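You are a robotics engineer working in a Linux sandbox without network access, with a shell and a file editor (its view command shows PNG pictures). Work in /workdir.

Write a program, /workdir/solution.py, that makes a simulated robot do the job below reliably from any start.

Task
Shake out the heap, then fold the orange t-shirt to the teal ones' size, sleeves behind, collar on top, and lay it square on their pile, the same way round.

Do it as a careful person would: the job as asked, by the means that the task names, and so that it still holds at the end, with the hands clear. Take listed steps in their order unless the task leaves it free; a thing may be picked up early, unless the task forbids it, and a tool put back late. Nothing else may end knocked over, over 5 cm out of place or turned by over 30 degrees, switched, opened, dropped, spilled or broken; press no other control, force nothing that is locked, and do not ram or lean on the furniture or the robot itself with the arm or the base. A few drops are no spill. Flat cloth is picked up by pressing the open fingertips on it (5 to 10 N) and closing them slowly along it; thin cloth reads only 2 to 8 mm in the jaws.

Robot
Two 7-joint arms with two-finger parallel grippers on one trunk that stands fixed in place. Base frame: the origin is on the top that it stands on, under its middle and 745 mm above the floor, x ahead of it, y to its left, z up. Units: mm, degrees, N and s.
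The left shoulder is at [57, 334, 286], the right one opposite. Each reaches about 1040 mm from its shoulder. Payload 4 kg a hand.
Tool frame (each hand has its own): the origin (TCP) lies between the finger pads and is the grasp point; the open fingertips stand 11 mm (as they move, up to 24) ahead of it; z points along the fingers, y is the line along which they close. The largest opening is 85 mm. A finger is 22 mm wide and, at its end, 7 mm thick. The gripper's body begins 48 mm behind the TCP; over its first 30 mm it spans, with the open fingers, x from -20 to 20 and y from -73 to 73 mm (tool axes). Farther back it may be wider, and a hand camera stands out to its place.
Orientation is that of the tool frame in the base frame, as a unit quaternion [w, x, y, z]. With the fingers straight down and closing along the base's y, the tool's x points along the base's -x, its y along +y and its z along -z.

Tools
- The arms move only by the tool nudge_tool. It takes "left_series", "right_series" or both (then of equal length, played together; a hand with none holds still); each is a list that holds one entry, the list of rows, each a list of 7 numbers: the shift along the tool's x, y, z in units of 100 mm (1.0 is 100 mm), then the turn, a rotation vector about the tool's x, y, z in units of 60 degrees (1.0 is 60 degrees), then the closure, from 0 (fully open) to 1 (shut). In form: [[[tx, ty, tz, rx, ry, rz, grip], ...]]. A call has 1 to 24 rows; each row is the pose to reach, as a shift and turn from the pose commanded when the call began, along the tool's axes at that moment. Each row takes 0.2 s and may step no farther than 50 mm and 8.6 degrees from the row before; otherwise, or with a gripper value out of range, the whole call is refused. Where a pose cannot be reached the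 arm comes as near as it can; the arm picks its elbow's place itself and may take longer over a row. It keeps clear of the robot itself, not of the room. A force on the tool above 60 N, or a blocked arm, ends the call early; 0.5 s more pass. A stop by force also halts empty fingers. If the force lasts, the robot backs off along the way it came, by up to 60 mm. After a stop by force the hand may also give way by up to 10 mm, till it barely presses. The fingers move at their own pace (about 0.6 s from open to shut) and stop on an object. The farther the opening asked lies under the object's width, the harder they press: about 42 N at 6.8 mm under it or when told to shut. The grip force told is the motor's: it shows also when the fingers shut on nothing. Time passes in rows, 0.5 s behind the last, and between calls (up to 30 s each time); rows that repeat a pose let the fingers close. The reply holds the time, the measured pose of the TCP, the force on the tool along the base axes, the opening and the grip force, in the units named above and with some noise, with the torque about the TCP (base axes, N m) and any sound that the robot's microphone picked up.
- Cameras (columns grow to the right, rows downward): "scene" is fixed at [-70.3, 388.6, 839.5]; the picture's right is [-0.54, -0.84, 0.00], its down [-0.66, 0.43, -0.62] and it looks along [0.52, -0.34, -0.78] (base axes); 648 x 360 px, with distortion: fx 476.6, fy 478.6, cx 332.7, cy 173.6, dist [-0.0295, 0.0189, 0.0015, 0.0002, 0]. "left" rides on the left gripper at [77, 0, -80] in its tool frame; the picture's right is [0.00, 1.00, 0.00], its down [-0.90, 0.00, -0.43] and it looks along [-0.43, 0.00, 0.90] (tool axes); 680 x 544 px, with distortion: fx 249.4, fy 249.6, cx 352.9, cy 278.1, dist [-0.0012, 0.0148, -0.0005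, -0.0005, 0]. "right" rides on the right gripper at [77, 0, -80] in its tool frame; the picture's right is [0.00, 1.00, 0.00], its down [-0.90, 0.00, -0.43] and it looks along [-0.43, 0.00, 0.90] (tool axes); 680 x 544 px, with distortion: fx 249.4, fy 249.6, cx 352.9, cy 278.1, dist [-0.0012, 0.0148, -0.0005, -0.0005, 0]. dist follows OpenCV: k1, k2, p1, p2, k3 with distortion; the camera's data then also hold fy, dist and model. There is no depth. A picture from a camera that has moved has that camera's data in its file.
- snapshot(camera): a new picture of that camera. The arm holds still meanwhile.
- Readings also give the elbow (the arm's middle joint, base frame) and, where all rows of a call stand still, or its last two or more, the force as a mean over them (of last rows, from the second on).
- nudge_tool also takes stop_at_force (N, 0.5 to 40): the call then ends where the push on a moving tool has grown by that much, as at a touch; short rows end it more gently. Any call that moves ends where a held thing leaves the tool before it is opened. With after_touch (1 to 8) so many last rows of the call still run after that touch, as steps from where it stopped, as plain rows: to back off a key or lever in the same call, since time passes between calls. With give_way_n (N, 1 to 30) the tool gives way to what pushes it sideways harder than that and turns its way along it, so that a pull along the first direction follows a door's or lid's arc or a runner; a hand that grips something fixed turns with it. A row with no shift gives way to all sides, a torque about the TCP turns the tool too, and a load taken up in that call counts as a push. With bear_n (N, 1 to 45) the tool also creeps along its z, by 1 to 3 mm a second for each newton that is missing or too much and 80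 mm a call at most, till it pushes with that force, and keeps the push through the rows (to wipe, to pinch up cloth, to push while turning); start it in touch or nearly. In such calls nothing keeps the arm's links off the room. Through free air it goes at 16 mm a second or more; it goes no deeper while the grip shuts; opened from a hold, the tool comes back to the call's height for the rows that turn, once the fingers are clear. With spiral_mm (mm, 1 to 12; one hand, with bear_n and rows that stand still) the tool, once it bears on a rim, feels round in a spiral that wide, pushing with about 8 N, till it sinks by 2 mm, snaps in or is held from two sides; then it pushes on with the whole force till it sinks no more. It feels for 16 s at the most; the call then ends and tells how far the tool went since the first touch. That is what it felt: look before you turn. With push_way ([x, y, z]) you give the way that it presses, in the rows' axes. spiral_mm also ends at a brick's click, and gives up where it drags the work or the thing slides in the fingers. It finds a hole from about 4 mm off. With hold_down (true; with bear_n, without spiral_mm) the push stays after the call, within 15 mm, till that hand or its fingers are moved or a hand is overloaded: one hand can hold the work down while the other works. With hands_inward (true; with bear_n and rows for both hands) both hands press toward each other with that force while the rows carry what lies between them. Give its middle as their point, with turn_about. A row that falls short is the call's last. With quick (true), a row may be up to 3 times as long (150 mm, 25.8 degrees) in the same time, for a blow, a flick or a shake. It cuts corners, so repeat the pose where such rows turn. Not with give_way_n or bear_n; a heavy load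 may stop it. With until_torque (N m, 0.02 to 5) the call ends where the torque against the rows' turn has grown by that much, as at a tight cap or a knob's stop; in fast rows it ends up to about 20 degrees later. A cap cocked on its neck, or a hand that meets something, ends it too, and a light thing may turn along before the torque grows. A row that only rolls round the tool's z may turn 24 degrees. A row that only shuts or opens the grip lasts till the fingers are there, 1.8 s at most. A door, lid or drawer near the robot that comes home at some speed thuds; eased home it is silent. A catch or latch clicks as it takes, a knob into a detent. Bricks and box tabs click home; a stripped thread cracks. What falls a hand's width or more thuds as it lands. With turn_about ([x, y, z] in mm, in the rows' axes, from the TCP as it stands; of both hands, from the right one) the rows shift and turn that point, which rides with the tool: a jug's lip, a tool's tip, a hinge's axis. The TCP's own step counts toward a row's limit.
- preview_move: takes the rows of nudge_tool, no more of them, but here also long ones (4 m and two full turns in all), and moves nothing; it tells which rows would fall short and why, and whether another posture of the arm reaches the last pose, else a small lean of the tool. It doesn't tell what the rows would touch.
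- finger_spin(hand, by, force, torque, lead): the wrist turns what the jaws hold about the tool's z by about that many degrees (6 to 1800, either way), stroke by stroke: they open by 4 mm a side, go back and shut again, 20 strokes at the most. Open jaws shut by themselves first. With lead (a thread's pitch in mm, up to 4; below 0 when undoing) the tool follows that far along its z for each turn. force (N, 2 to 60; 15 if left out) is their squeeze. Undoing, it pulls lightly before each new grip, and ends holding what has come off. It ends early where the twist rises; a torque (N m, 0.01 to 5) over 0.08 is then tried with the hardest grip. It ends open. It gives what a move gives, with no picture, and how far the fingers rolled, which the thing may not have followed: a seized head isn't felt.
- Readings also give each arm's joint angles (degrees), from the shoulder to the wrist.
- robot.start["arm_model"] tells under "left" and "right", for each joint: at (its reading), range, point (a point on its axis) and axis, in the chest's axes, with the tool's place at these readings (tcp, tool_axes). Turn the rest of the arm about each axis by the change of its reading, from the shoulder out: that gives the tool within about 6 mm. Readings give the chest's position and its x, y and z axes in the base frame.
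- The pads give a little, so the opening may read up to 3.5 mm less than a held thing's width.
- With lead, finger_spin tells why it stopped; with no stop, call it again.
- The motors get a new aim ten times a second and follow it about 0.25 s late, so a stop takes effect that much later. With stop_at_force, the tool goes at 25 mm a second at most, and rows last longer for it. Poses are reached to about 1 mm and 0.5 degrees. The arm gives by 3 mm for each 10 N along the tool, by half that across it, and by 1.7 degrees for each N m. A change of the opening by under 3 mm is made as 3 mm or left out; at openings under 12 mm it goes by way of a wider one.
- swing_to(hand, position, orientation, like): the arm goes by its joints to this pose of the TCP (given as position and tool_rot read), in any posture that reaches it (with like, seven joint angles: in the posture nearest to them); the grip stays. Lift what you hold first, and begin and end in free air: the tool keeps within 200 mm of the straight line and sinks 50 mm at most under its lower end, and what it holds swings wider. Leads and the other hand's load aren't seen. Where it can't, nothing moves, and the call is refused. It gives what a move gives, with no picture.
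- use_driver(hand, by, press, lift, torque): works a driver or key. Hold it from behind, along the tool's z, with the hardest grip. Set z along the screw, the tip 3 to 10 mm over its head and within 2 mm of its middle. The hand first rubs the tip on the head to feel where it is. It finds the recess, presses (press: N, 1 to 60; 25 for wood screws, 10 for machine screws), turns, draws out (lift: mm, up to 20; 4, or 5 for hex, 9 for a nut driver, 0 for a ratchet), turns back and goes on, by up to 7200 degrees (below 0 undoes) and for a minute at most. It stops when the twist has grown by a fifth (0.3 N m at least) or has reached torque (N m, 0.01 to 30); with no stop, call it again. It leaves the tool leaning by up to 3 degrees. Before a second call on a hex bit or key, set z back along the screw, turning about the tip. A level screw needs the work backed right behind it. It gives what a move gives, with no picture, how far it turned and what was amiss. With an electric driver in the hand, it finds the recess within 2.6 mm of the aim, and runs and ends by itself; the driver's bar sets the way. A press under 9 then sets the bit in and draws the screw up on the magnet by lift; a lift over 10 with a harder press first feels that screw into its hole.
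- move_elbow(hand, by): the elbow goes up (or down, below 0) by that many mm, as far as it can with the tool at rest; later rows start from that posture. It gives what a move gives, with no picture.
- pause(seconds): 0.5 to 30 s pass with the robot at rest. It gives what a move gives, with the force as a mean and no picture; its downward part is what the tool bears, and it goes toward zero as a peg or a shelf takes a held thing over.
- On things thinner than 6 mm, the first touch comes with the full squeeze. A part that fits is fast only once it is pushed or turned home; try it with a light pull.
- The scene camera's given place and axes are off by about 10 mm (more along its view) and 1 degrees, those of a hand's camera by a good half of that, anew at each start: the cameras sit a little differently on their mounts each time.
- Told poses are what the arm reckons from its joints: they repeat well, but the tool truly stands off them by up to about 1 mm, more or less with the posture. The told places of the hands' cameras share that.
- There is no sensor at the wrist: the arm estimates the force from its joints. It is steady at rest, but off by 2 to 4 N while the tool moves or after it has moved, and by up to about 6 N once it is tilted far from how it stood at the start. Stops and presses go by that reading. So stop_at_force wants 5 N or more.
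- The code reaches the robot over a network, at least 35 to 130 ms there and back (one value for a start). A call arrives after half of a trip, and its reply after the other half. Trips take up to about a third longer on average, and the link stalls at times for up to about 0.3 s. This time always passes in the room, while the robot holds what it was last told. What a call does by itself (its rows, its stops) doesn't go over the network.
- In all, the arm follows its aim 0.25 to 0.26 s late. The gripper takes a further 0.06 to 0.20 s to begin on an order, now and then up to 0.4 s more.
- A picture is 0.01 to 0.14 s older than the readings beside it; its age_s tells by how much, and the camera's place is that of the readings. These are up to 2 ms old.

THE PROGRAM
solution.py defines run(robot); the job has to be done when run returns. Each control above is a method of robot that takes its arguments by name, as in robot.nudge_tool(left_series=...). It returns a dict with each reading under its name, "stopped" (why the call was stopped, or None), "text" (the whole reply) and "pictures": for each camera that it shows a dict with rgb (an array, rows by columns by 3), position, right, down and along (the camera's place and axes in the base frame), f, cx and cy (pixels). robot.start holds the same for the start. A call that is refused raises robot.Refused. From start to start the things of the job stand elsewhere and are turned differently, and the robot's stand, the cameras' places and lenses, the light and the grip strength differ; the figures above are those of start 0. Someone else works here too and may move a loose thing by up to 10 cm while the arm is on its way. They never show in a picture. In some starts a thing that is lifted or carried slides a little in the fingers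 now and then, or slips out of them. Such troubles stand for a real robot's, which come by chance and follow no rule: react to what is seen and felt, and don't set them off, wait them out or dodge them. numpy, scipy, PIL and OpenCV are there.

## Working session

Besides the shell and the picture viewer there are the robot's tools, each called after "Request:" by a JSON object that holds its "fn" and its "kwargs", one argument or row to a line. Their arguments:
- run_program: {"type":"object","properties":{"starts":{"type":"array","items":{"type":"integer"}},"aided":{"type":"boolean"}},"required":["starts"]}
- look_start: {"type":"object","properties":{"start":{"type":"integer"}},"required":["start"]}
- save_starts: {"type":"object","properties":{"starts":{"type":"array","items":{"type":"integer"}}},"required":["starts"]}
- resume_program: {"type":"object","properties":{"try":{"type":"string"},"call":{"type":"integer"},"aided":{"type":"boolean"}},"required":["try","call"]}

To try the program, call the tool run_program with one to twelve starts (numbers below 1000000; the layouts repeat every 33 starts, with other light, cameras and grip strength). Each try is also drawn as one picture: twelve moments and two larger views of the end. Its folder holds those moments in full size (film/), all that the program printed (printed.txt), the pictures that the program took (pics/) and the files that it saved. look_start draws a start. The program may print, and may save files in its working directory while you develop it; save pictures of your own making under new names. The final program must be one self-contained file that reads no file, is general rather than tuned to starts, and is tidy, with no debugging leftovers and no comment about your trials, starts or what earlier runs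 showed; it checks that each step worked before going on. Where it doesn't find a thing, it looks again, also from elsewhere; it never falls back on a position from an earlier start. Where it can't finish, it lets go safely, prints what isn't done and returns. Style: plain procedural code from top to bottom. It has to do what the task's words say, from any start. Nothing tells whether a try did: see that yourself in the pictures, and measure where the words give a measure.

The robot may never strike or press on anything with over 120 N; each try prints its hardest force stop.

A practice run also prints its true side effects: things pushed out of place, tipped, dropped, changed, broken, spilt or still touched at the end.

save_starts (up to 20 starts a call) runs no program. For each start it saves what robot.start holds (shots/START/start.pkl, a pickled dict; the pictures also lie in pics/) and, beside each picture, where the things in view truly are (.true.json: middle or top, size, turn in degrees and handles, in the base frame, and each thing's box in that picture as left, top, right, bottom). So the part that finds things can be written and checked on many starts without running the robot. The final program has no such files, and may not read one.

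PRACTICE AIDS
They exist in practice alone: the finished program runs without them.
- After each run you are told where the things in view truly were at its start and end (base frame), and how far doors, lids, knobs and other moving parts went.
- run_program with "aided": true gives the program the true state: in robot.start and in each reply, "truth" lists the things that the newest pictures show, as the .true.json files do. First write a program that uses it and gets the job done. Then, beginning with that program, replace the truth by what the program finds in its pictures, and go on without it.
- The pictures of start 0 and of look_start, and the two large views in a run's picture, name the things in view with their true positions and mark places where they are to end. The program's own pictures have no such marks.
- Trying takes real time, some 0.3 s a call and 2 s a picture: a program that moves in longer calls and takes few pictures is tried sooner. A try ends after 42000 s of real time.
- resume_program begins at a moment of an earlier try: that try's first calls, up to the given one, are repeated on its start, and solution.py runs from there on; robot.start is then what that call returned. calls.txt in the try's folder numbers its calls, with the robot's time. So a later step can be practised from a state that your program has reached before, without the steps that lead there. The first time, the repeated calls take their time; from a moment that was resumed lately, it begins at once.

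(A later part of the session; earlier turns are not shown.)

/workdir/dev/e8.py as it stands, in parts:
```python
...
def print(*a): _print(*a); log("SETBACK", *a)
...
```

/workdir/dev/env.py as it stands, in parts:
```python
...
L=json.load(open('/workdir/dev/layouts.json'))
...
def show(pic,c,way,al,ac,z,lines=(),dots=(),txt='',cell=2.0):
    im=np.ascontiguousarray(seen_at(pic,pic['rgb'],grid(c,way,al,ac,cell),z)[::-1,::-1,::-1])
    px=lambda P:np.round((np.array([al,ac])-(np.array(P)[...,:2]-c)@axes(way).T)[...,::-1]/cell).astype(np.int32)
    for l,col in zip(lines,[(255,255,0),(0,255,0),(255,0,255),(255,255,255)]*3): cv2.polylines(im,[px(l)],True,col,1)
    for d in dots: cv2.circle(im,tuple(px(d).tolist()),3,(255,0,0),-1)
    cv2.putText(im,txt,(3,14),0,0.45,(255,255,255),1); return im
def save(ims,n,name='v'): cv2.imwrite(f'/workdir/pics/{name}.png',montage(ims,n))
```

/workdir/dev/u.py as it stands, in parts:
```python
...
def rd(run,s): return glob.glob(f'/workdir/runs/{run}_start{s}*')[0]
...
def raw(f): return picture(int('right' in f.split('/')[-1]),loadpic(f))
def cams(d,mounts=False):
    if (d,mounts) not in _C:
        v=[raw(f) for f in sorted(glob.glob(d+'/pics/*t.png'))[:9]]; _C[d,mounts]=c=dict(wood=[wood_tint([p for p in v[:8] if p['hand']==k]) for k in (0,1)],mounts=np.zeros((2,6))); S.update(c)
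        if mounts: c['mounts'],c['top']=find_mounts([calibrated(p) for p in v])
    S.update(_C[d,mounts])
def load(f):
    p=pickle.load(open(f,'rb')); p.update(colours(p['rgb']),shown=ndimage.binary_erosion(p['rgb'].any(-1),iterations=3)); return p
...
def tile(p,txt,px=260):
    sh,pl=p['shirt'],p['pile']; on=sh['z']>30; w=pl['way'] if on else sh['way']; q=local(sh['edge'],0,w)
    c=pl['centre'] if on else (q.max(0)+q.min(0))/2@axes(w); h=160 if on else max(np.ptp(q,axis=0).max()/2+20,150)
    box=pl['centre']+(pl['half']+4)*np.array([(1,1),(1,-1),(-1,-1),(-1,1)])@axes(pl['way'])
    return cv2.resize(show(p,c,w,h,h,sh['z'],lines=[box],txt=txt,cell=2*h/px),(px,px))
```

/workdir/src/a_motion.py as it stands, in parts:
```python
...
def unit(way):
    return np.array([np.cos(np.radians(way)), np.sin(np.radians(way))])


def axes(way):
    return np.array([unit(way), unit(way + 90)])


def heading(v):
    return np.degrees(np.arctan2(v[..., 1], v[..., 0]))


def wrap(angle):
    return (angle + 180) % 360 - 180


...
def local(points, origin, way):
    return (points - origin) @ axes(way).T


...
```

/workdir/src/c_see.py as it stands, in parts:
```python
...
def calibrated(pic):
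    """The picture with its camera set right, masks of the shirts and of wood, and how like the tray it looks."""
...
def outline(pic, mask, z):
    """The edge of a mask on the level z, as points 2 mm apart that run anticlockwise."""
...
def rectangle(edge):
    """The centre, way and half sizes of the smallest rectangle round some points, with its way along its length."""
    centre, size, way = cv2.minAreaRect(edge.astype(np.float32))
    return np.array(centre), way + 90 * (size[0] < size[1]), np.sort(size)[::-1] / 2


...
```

View /workdir/pics/v.png

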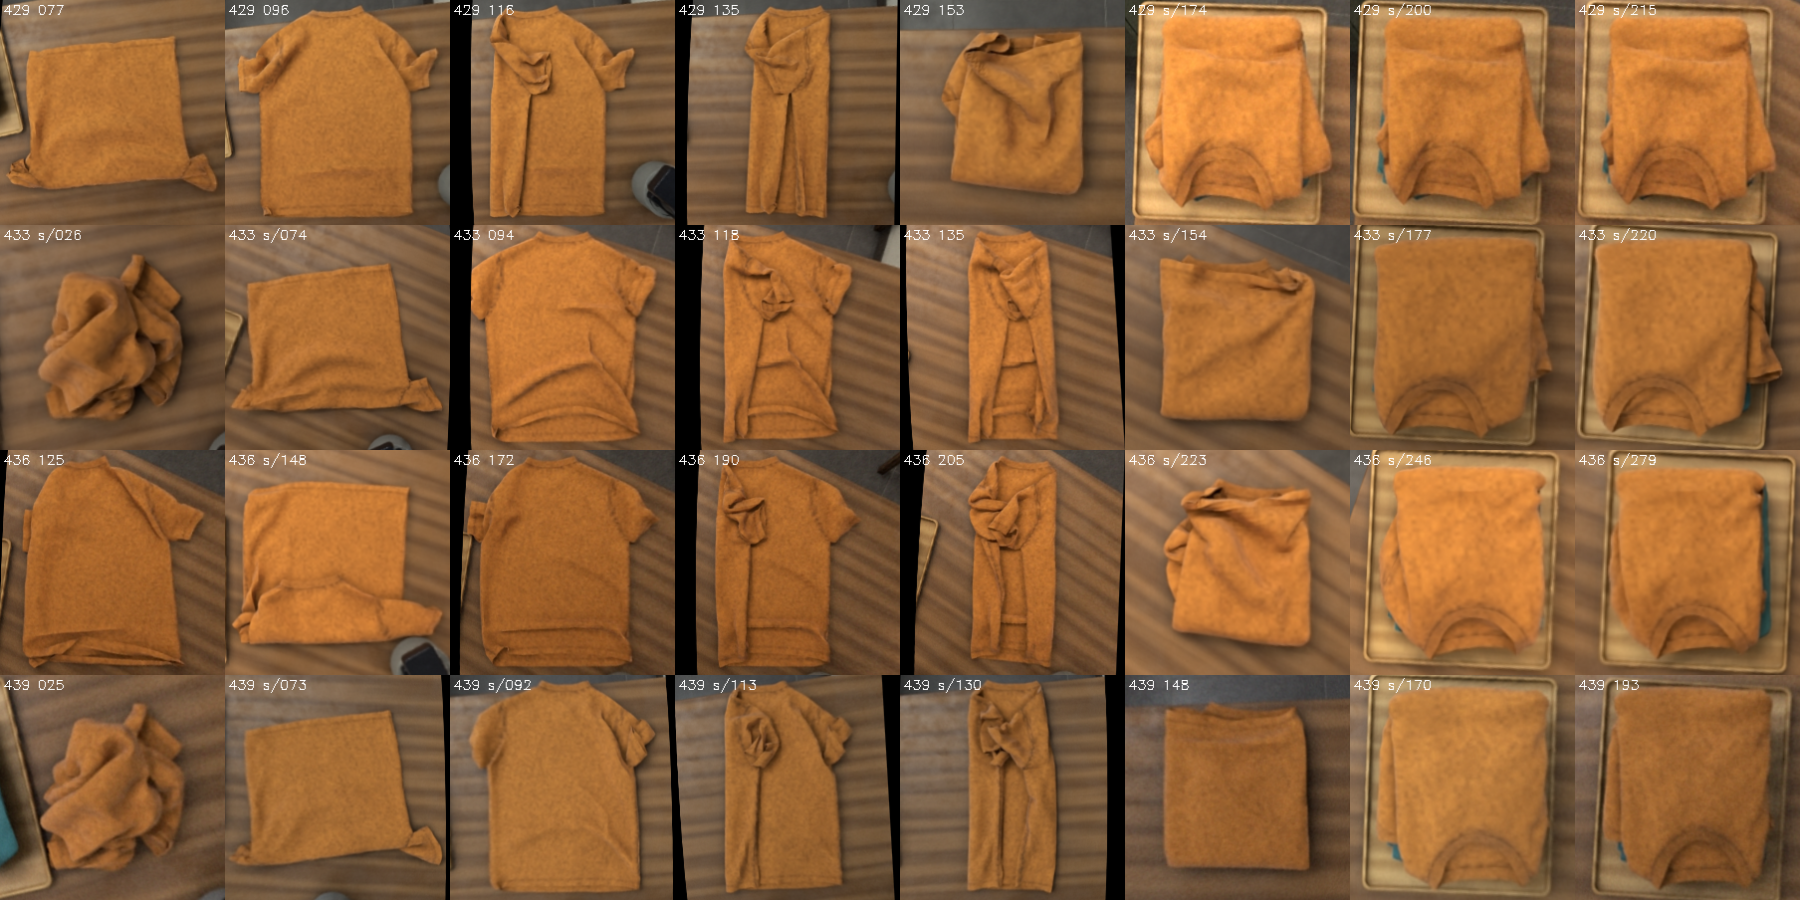

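```bash
cd /workdir; sed -n 108,128p runs/034_start429/calls.txt | cut -c1-220; cat dev/n4.py; cat dev/hook.py; cat dev/e8.py; cat dev/env.py
```

```text
108 192.7 s swing_to
109 193.9 s nudge_tool
110 195.9 s nudge_tool
111 198.8 s swing_to
112 198.9 s snapshot
113 200.5 s nudge_tool
114 202.3 s nudge_tool
115 203.7 s nudge_tool
116 206.9 s swing_to
117 207.1 s preview_move
118 207.1 s snapshot
119 207.2 s snapshot
120 215.8 s nudge_tool
121 220.0 s nudge_tool
122 221.0 s nudge_tool
123 222.4 s nudge_tool
124 224.3 s nudge_tool
125 226.1 s nudge_tool
126 227.2 s nudge_tool
127 227.3 s snapshot
128 229.2 s nudge_tool
# usage: RUN.. ; pinch poses (yaw, lean, gap) in half and pile steps
import sys,re,glob,numpy as np
for run in sys.argv[1:]:
  for f in sorted(glob.glob(f'/workdir/runs/{run}_start*/log.txt')):
    tag=None; out=[]; got=False
    for l in open(f):
        if l.startswith('STEP'): tag=l.split()[1]; got=False
        m=re.findall(r'\| \[([^]]*)\] g ([\d.]+)',l)
        if tag in('half','pile') and len(m)==2 and not got and float(m[0][1])<12 and float(m[1][1])<12:
            q=np.array([eval(a) for a,_ in m]); w=np.degrees(np.arctan2(*(q[0,:2]-q[1,:2])[::-1])); A=np.array([[np.sin(np.radians(w)),-np.cos(np.radians(w))],[np.cos(np.radians(w)),np.sin(np.radians(w))]])
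            out.append(f"{tag} yaw {np.round((q[:,3]-w+90)%180-90).astype(int).tolist()} lean {np.round(q[:,4:6]@A.T).astype(int).tolist()} g {m[0][1]} {m[1][1]}".replace(', ',',')); got=True
    print(f.split('start')[1][:3],' | '.join(out[:2]))

import time as _t, json as _j
_T0=_t.time(); _call=call; _LOG=open("log.txt","w")
def log(*a):
    _LOG.write(" ".join(map(str,a))+"\n"); _LOG.flush()
def call(name,**kw):
    try: r=_call(name,**kw)
    except Exception as e:
        log("REFUSED",name,e); raise
    S["n"]=S.get("n",0)+1
    if r.get("truth"):
        S.setdefault("truth",{})
        for t in r["truth"]:
            n=t["name"].split()[0]
            if n!="folded" or t["centre"][2]>25: S["truth"][n]=t
    ex=[l for l in r["text"].split("\n") if not l.startswith(("time","left_","right_","chest","left joints","right joints"))]
    if name=="preview_move": log(S["n"],name,r["text"][:400].replace("\n"," | ")); return r
    if name=="snapshot":
        log(S["n"],name,kw["camera"],"TRUTH",_j.dumps(r.get("truth"))); return r
    n=S["now"]
    log(S["n"],name,"t=%.1f real %.0f"%(n["time"],_t.time()-_T0),*[f'| {np.round(measured(k)[:6]).astype(int).tolist()} g {n[h+"_finger_gap"]} F {np.round(n[h+"_wrist_force"]).astype(int).tolist()} sw {swivel(k):.0f} j {np.round(n[h+"_joint angles"]).astype(int).tolist()}' for k,h in enumerate(HANDS)],*(["!!",ex] if ex else []))
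    return r
def swivel(k):
    reach = behind(measured(k), TIP + HAND) - SHOULDERS[k]
    a, b = np.cross(reach, reading(k, "elbow") - SHOULDERS[k]), np.cross(reach, [0, 0, 1])
    return np.degrees(np.arctan2(length(np.cross(a, b)), a @ b))
import pickle as _p
def keep(pic):
    S["kept"]=S.get("kept",0)+1
    _p.dump(dict({k:pic[k] for k in ("rgb","lens","place","axes")},truth=S.get("truth"),n=S["n"],pile={k:v for k,v in S["pile"].items() if k!="pic"},shirt={k:v for k,v in S["shirt"].items() if k!="pic"},tag=S.get("tag","heap")),open("keep%02d.pkl"%S["kept"],"wb"))
_ec=elbows_clear
def elbows_clear(keys):
    ok=_ec(keys)
    if not ok: log("ELBOW",np.round(np.array(keys)[-1]).tolist())
    return ok

_flaw = flaw
_perform, _see_shirt, _slide, _setdown, _print = perform, see_shirt, slide_tray, set_down, print
def print(*a): _print(*a); log("SETBACK", *a)
def perform(step, *a):
    S["tag"] = {"shake_out": "shake", "lay_flat": "flat", "fold_in_half": "half", "lay_on_pile": "pile", "pat_sides": "pat", "free_shirt": "free", "unfold": "unfold"}.get(step.__name__) or ("left" if a[1] > 0 else "right")
    log("STEP", S["tag"]); _perform(step, *a)
def slide_tray(*a):
    log("STEP", "tray"); log("REP tray", S["tray"]["centre"].round(), round(S["tray"]["way"]), "to", a[0].round(), round(a[1])); _slide(*a)
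def see_shirt():
    _see_shirt(); tag = S.get("tag", "heap"); sh = S["shirt"]; keep(sh["pic"]); out = [tag, "t %.0f cov %.2f" % (S["now"]["time"], coverage())]
    try:
        if tag == "heap": out += [S["pile"]["half"].round(), S["pile"]["top"], S["table"][1]]
        if tag == "shake": c = hem_corners(); out += ["hem %.0f edge %.0f" % (length(c[0] - c[1]), past_edges(sh["edge"]).max())]
        if tag in ("flat", "left", "right"):
            hem, way, tall, p = body({"left": 1, "right": -1}.get(tag, 0))
            out += ["tall %.0f edge %.0f" % (tall, past_edges(sh["edge"]).max())] + [side_at(p, np.linspace(40, tall - 45, 5), s).round().tolist() for s in SIDES]
        if tag == "flat": out += ["hem", (-end_at(p, [135, 0, -135], -1)).round().tolist()]
        if tag in ("half", "pile", "pat"):
            c, way, tall, h = band(); out += ["tall %.0f" % tall, h.sum(0)[::2].round().tolist()]
        if tag in ("pile", "pat"):
            out += ["beyond", overhang().T.round().tolist(), round(wrap(way - S["pile"]["way"]), 1), is_on_pile(), collar_shows(), "collar", find_collar(local(sh["edge"], c, way + 180))[0].round().tolist(), (_flaw() or "")[:34]]
    except Setback as e: out += [e]
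    log("REP", *out)
_run = run
def run(robot):
    try: _run(robot)
    except Exception as e:
        import traceback; log("CRASH", traceback.format_exc()); _print("CRASH", repr(e)[:150])
import sys,glob,time,re; sys.path.insert(0,'/workdir/dev')
from util import loadpic,montage,json,top
for _f in sorted(glob.glob('/workdir/src/*.py')): exec(compile(open(_f).read(),_f,'exec'))
L=json.load(open('/workdir/dev/layouts.json'))
def truths(d):
    T={}
    for l in open(d+'/log.txt'):
        if 'TRUTH' in l:
            for t in json.loads(l.split('TRUTH')[1]) or []:
                n=t['name'].split()[0]
                if n!='folded' or t['centre'][2]>25: T[n]=t
    return T
def pics(d): return [(int('right' in f),picture(loadpic(f))) for f in sorted(glob.glob(d+'/pics/*t.png'))]
def show(pic,c,way,al,ac,z,lines=(),dots=(),txt='',cell=2.0):
    im=np.ascontiguousarray(seen_at(pic,pic['rgb'],grid(c,way,al,ac,cell),z)[::-1,::-1,::-1])
    px=lambda P:np.round((np.array([al,ac])-(np.array(P)[...,:2]-c)@axes(way).T)[...,::-1]/cell).astype(np.int32)
    for l,col in zip(lines,[(255,255,0),(0,255,0),(255,0,255),(255,255,255)]*3): cv2.polylines(im,[px(l)],True,col,1)
    for d in dots: cv2.circle(im,tuple(px(d).tolist()),3,(255,0,0),-1)
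    cv2.putText(im,txt,(3,14),0,0.45,(255,255,255),1); return im
def save(ims,n,name='v'): cv2.imwrite(f'/workdir/pics/{name}.png',montage(ims,n))
```

```bash
cd /workdir; cat dev/res.py dev/x25.py dev/cap.py; ls runs | sed 's/_start.*//' | sort | uniq -c | tail -14; ls runs/034_start429/pics | tr '\n' ' ' | sed 's/[0-9]*_[a-z]*\.json //g' | cut -c1-1500; cat runs/034_start429/pics/135_left.json 2>/dev/null | head -c 900
```

```text
# usage: RUN:start:keepidx ... -> dev/state.py (get_bearings override for resume; picks the state by the hands' place)
import os
exec(open('/workdir/dev/u.py').read())
import re
def lit(v):
    if isinstance(v,np.ndarray): return 'np.array(%s)'%np.round(v.astype(float),4).tolist()
    if isinstance(v,dict): return '{'+','.join('%r:%s'%(k,lit(x)) for k,x in v.items())+'}'
    if isinstance(v,(list,tuple)): return '['+','.join(map(lit,v))+']'
    return repr(v.item() if hasattr(v,'item') else v)
out=[]
for a in sys.argv[1:]:
    run_,s,i=a.split(':'); c=f'/workdir/dev/st_{run_}_{s}_{i}.txt'
    if not os.path.exists(c):
        d=rd(run_,s); cams(d,True); fs=sorted(glob.glob(d+'/pics/*t.png'))
        p=load(keeps(run_,s)[int(i)]); views=[calibrated(raw(f)) for f in fs[:9]]
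        st=dict(wood=S['wood'],mounts=S['mounts'],table=find_table(views),pile=p['pile'],shirt=p['shirt'],doubt=False,tag=p['tag'],name=s,ncall=p['n'])
        S['pile']=p0=find_pile(views[-1],p['pile']['top']); t=find_tray(views[-1],[np.array([143.5,124])])
        st['tray']=dict(t,centre=p['pile']['centre']+local(t['centre'],p0['centre'],p0['way'])@axes(p['pile']['way']),way=t['way']+p['pile']['way']-p0['way'])
        st['model']=pickle.load(open(f'/workdir/shots/{int(s)%33}/start.pkl','rb'))['arm_model']
        ls=[l for l in open(d+'/log.txt') if re.match(r'\d+ \w+ t=',l) and int(l.split()[0])<=p['n']]
        st['key']=[eval(x)[:3] for x in re.findall(r'\| (\[[^]]*\])',ls[-1])]
        open(c,'w').write(lit(st))
    out.append(open(c).read()); st=eval(out[-1]); print(a,st['tag'],'call',st['ncall'])
open('/workdir/dev/state.py','w').write('''
def get_bearings(robot):
    S.update(min([%s], key=lambda st: np.abs(np.array(st["key"]) - [robot.start[h + "_position"] for h in HANDS] + (0, 0, 24)).sum()), robot=robot, now=robot.start, start=0)
    S["aim"] = np.array([measured(k) for k in (0, 1)]); S["room"] = flat_room([tray_place()])[0][1:]
    see_shirt()
'''%','.join(out))
def film(name):
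    for cam in ("scene", "left", "right"):
        cv2.imwrite(f"x_{S.setdefault('nf', 0):02d}_{name}_{cam}.png", call("snapshot", camera=cam)["pictures"][cam]["rgb"][..., ::-1])
    S["nf"] += 1
def lay(pairs, halt=0):
    film("pinched")
    if halt:
        track(pairs[:halt - 1]); film("lifted")
        track(np.linspace(S["aim"], pairs[halt - 1], 4)[1:3]); film("over")
        track(pairs[halt - 1:halt]); film("halt")
        track(pairs[halt:halt + 2]); film("touch"); halt += 2
    else:
        track(pairs[:3]); film("top"); halt = 3
    track(pairs[halt:-2]); film("end")
    track([[alter(q, (0, 0, up), opening=gone[6]) for q, gone in zip(S["aim"], pairs[-2])] for up in (1.5, 3)]); film("open")
    track(pairs[-2:-1]); film("stroke")
    track(np.linspace(pairs[-2], pairs[-1], 4)[1:2]); film("rise")
    track(pairs[-1:])
def do_job(robot):
    get_bearings(robot)
    perform(fold_in_half if S["name"] == "297" else lay_on_pile, 0)
PATIENCE = 200
      1 021
      1 022
      1 023
     12 024
      1 025
      1 026
      1 027
      1 028
     12 029
     12 030
      1 031
      1 032
      8 033
     12 034
000_left.png 000_right.png 000_scene.png 006_left.png 007_right.png 012_left.png 013_right.png 016_left.png 017_right.png 021_left.png 028_right.png 035_right.png 045_left.png 052_right.png 058_left.png 059_right.png 077_right.png 083_left.png 084_right.png 096_right.png 104_left.png 105_right.png 116_right.png 123_left.png 124_right.png 135_right.png 142_left.png 143_right.png 153_right.png 157_left.png 162_left.png 163_right.png 174_left.png 179_left.png 185_left.png 190_left.png 196_left.png 200_left.png 207_right.png 215_left.png 
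```

```bash
cd /workdir; cat > dev/q6.py <<'E'
exec(open('/workdir/dev/u.py').read())
ims=[]
for s,fs in (('429',('135_right','142_left','143_right','153_right')),('436',None),('433',None)):
    d=rd('034',s); al=sorted(glob.glob(d+'/pics/*t.png'))
    n={'429':153,'436':223,'433':154}[s]; i=[k for k,f in enumerate(al) if int(f.split('/')[-1][:3])==n][0]
    cams(d,True)
    v=calibrated(raw(al[i])); e=outline(v,v['orange'],12); c,w,h=rectangle(e); way=L[str(int(s)%33)]['a']*0.6; w=way+(w-way+45)%90-45
    st=calibrated(raw(al[i-3]))
    ims.append(show(st,c-70*unit(w),w,225,150,8,txt=s+' strip',cell=1))
    ims.append(show(v,c-70*unit(w),w,225,150,8,txt=s+' half',cell=1))
    for f in al[i-2:i]:
        j=json.load(open(f[:-3]+'json')); r=np.array(j['right']); dn=np.array(j['down']); a=np.array(j['along'])
        z=-0.43*dn+0.9*a; print(s,f[-13:],'closing dir rel',round(wrap(2*(heading(r)-w))/2),'lean along/across',np.degrees(np.arcsin(-z[:2]@axes(w).T)).round(),'cam',local(np.array(j['position'])[:2],c,w).round())
save(ims,6)
E
python3 dev/q6.py
```

```text
429 /142_left.png closing dir rel 7 lean along/across [14. -1.] cam [-275.  156.]
429 143_right.png closing dir rel -3 lean along/across [-2. -7.] cam [-309.   11.]
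436 /212_left.png closing dir rel 6 lean along/across [12. -7.] cam [-276.  140.]
436 213_right.png closing dir rel -8 lean along/across [ 10. -17.] cam [-290. -156.]
433 /143_left.png closing dir rel -6 lean along/across [ 4. -5.] cam [-278.  177.]
433 144_right.png closing dir rel 5 lean along/across [ 10. -10.] cam [-279. -137.]
```

View /workdir/pics/v.png

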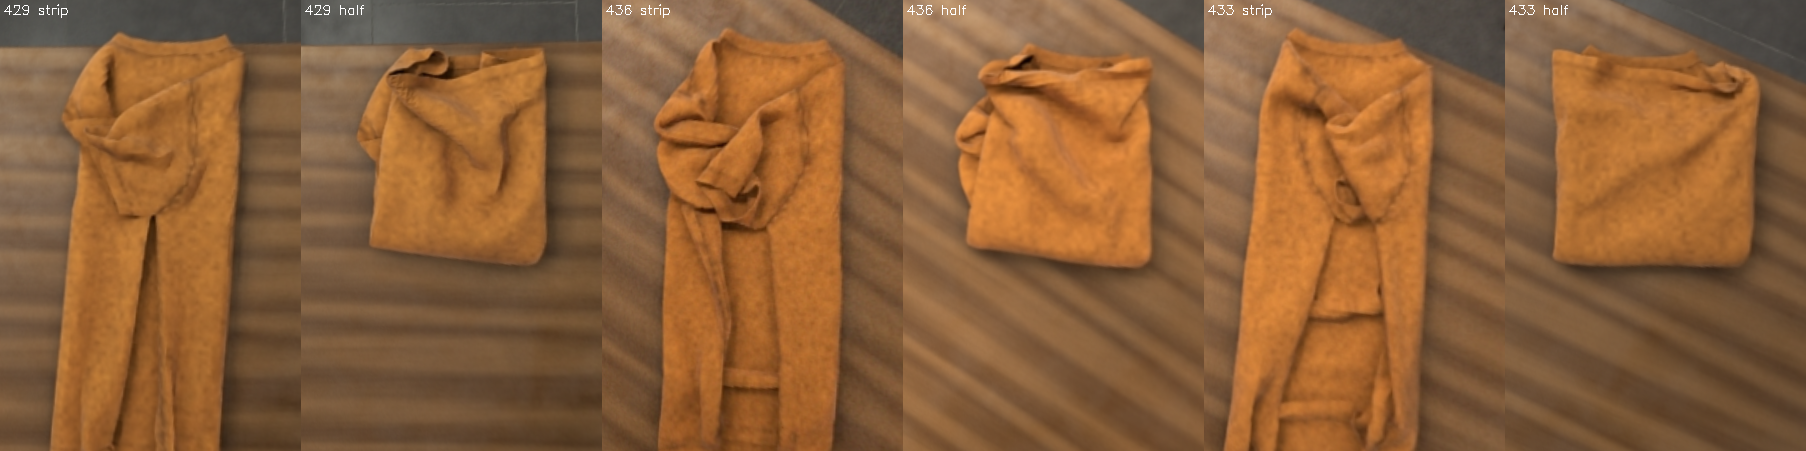

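```bash
cd /workdir; cat dev/g2.py; echo ------; cat dev/g3.py; echo -----; cat dev/g4.py; ls dev/stages | tr '\n' ' '; nproc
```

```text
# gathers stage views (flat,left,right,half,pile,last) of dev and clean runs into dev/stages/RUN_start.pkl
import os
exec(open('/workdir/dev/u.py').read())
os.makedirs('/workdir/dev/stages',exist_ok=True)
def slim(p): return {k:p[k] for k in ('rgb','lens','place','axes')}
def gather(d):
    out={}; ks=sorted(glob.glob(d+'/keep*.pkl'))
    if ks:
        for f in ks:
            p=pickle.load(open(f,'rb')); t=p['tag']
            if t=='pile' and 'pile' in out or t=='pat': t='last'
            if t=='shake' and 'half' in out: break
            out[t]=dict(slim(p),shirt=p['shirt'],pile=p['pile'])
        return out
    s=d.split('start')[1]; cams(d,True); fs=sorted(glob.glob(d+'/pics/*t.png')); top=S['top']; S['shirt']={}
    P=pile=find_pile(calibrated(raw(fs[8])),top); way=L[str(int(s)%33)]['a']*0.6; pl=lambda:{k:v for k,v in pile.items() if k!='pic'}
    for f in fs[9:]:
        if json.load(open(f[:-3]+'json'))['position'][2]<330: continue
        v=calibrated(raw(f))
        if v['teal'].sum()>12000 and 'pile' not in out:
            try:
                q=find_pile(v,top)
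                if np.abs(q['half']-P['half']).max()<5 and length(q['centre']-v['place'][:2])<150: pile=dict(P,centre=q['centre'],way=P['way']+wrap(2*(q['way']-P['way']))/2); continue
            except Setback: pass
        if v['orange'].sum()<9000: continue
        e=outline(v,v['orange'],8); c,w,h=rectangle(e); cov=area(e)/area(P['edge'])
        if length(c-v['place'][:2])>190: continue
        if length(outline(v,v['orange'],top+18).mean(0)-pile['centre'])<30: t,z=('last' if 'pile' in out else 'pile'),top+18
        elif 'pile' in out: continue
        elif cov>3.2 and 'left' not in out and h[1]>175 and h[0]>195: t,z='flat',5
        elif 'flat' not in out: t,z=('shake' if cov>1.7 else 'heap'),5
        elif h[0]>180: t,z=('left' if h[1]>125 else 'right'),7
        else: t,z='half',15
        w=way+(w-way+45)%90-45 if z<30 else pile['way']
        if t=='last' and v['place'][2]>=424: continue
        out[t]=dict(slim(v),shirt=dict(edge=outline(v,v['orange'],z),way=w,z=z,centre=c),pile=pl())
    return out
for run in sys.argv[1:]:
    for d in sorted(glob.glob(f'/workdir/runs/{run}_start*')):
        o=gather(d); pickle.dump(o,open('/workdir/dev/stages/'+d.split('/')[-1]+'.pkl','wb')); print(d[-12:],list(o))
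------
# usage: RUNS... [-n N] ; table of stage measures sorted by collar offset, and picture of the extremes
exec(open('/workdir/dev/u.py').read())
runs=[a for a in sys.argv[1:] if a[0]!='-']; R=[]
for f in sorted(glob.glob('/workdir/dev/stages/*.pkl')):
    if f.split('/')[-1][:3] not in runs: continue
    o=pickle.load(open(f,'rb'))
    if 'pile' not in o: continue
    r=dict(name=f[-7:-4],o=o)
    def use(t): S['shirt']=o[t]['shirt']; S['pile']=o[t]['pile']; return o[t]['shirt']['edge']
    e=use('flat'); hem,way,tall,p=body()
    r['slv']=[p[p[:,0]>200,1].max(),-p[p[:,0]>200,1].min()]
    r['chest']=[side_at(p,205,s) for s in SIDES]; r['sh']=[side_at(p,tall-60,s) for s in SIDES]; r['cov']=coverage()
    e=use('right'); c,w,t,h=band(); r['strip']=find_collar(local(e,c,w))[0][1]; r['sw']=h.sum(0)[[0,4,8]]; r['sway']=w
    q=local(e,c,w); r['hem']=np.diff(end_at(q,[60,-60],-1))[0]
    e=use('half'); c2,w2,t2,h2=band(); q=local(e,c2,w2); r['hang']=wrap(w2-w); r['fold']=np.diff(end_at(q,[60,-60],-1))[0]; r['hw']=h2.sum(0)[[0,4,8]]; r['hl']=t2
    e=use('pile'); pl=S['pile']; c3,w3,t3,h3=band(); q=local(e,pl['centre'],pl['way'])
    r['col']=-find_collar(local(e,pl['centre'],pl['way']+180))[0][1]; r['ang']=wrap(w3-pl['way']); r['pw']=h3.sum(0)[[8,4,0]]; r['pl']=t3; r['over']=overhang().T.ravel(); r['pfold']=np.diff(end_at(q,[60,-60],1))[0]
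    r['turn']=wrap(pl['way']-w2)
    R.append(r)
R.sort(key=lambda r:r['col']); I=lambda v:' '.join('%3.0f'%x for x in np.ravel(v))
print('name col ang| sleeve  chest   shoulder| strip hem widths| half ang fold len widths| turn pfold len widths over')
for r in R: print(r['name'],I([r['col'],r['ang']]),'|',I(r['slv']),I(r['chest']),I(r['sh']),'|',I([r['strip'],r['hem']]),I(r['sw']),'|',I([r['hang'],r['fold'],r['hl']]),I(r['hw']),'|',I([r['turn'],r['pfold'],r['pl']]),I(r['pw']),I(r['over']))
y=np.array([r['col'] for r in R])
for n,f in dict(slv=lambda r:r['slv'][0]-r['slv'][1],chest=lambda r:r['chest'][0]-r['chest'][1],sh=lambda r:r['sh'][0]-r['sh'][1],strip=lambda r:r['strip'],hem=lambda r:r['hem'],hang=lambda r:r['hang'],fold=lambda r:r['fold'],turn=lambda r:r['turn'],pfold=lambda r:r['pfold'],ang=lambda r:r['ang']).items():
    x=np.array([f(r) for r in R],float); print(n,'%.2f'%np.corrcoef(x,y)[0,1],end='; ')
print('mean %.1f sd %.1f'%(y.mean(),y.std()))
px=200; ims=[]; pick=R[:5]+R[-4:]
for t in ('flat','right','half','pile'):
    for r in pick:
        p=r['o'][t]; ims.append(tile(p,r['name']+' %.0f'%r['col'],px))
save(ims,len(pick))
-----
# usage: RUNS ; neatness measures of the end states
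exec(open('/workdir/dev/u.py').read())
R=[]
for f in sorted(glob.glob('/workdir/dev/stages/*.pkl')):
    if f.split('/')[-1][:3] not in sys.argv[1:]: continue
    o=pickle.load(open(f,'rb'))
    if 'pile' not in o: continue
    p=o.get('last',o['pile']); p.update(colours(p['rgb'])); S['shirt']=sh=dict(p['shirt'],pic=p); S['pile']=pl=p['pile']; e=sh['edge']
    c,w,t,h=band(); q=local(e,c,w); al=np.linspace(-t/2+25,t/2-10,30)
    pr=np.array([side_at(q,al,s) for s in SIDES]); stick=pr.max(1)-np.median(pr,axis=1)
    rc,rw,rh=rectangle(e); col,clear=find_collar(local(e,c,w+180))
    seam=max(neckline(p,c-(col+(0,off))@axes(w),w,sh['z']) for off in range(-12,13,4))
    ov=overhang()
    R.append((f[-7:-4],p,stick.max()))
    print(f[-7:-4],'stick %2.0f %2.0f'%tuple(stick),'fill %.2f'%(area(e)/4/rh.prod()),'rect %.0fx%.0f'%tuple(2*rh),'size %3.0f %3.0f'%tuple(ov.sum(0)),'edge %2.0f'%np.abs(ov).max(),'ang %2.0f'%wrap(w-pl['way']),'collar %3.0f (%2.0f)'%(-col[1],clear),'seam %.3f'%seam)
print('teal fill %.2f'%(area(pl['edge'])/4/rectangle(pl['edge'])[2].prod()))
R.sort(key=lambda r:-r[2]); save([tile(p,n+' %.0f'%s,240) for n,p,s in R[:8]],8)
024_start297.pkl 024_start302.pkl 024_start305.pkl 024_start307.pkl 024_start309.pkl 024_start312.pkl 024_start314.pkl 024_start315.pkl 024_start317.pkl 024_start319.pkl 024_start322.pkl 024_start328.pkl 029_start330.pkl 029_start331.pkl 029_start334.pkl 029_start336.pkl 029_start339.pkl 029_start341.pkl 029_start343.pkl 029_start344.pkl 029_start346.pkl 029_start349.pkl 029_start351.pkl 029_start352.pkl 030_start356.pkl 030_start357.pkl 030_start360.pkl 030_start364.pkl 030_start365.pkl 030_start366.pkl 030_start370.pkl 030_start376.pkl 030_start386.pkl 030_start387.pkl 030_start391.pkl 030_start394.pkl 2
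```

```bash
cd /workdir; python3 dev/g2.py 034 >/dev/null; cat > dev/g5.py <<'E'
# usage: px tag1,tag2.. RUN_start.. or RUN ; stage views side by side
exec(open('/workdir/dev/u.py').read())
px=int(sys.argv[1]); tags=sys.argv[2].split(','); n=int(sys.argv[3]); fs=[f for a in sys.argv[4:] for f in sorted(glob.glob('/workdir/dev/stages/*'+a+'*.pkl'))]
O=[(f[-7:-4],pickle.load(open(f,'rb'))) for f in fs]; O=[(s,o) for s,o in O if 'pile' in o]; ims=[]; Z=np.zeros((px,px,3),np.uint8)
for i in range(0,len(O),n):
    for t in tags:
        row=[tile(o.get(t,o['pile']),s,px) for s,o in O[i:i+n]]; ims+=row+[Z]*(n-len(row))
save(ims,n)
E
python3 dev/g5.py 165 flat,right,half,last 12 034_ 030_
```

```text
(no output)
```

View /workdir/pics/v.png

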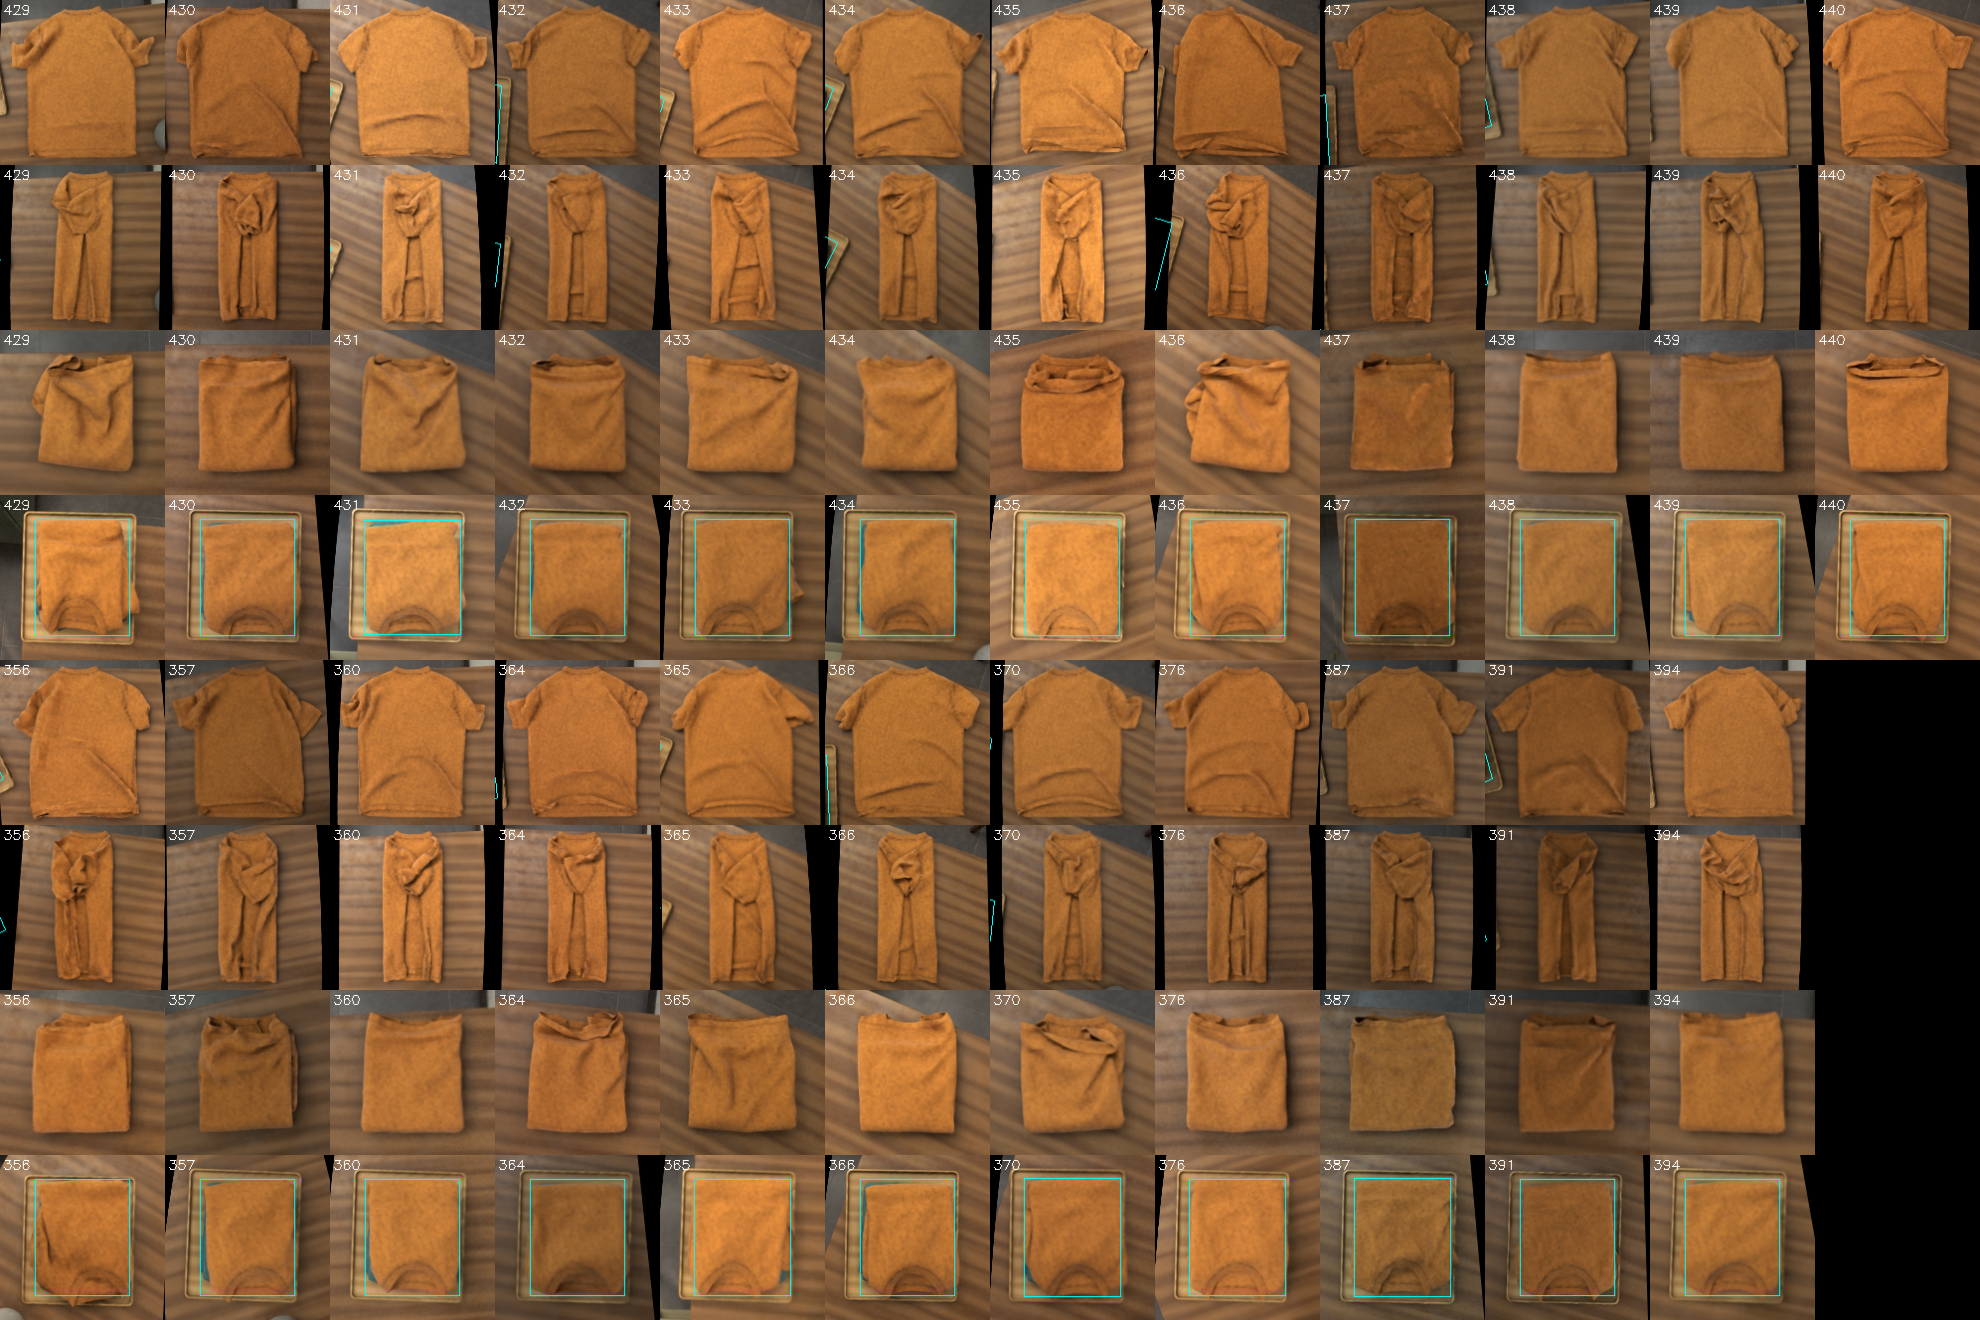

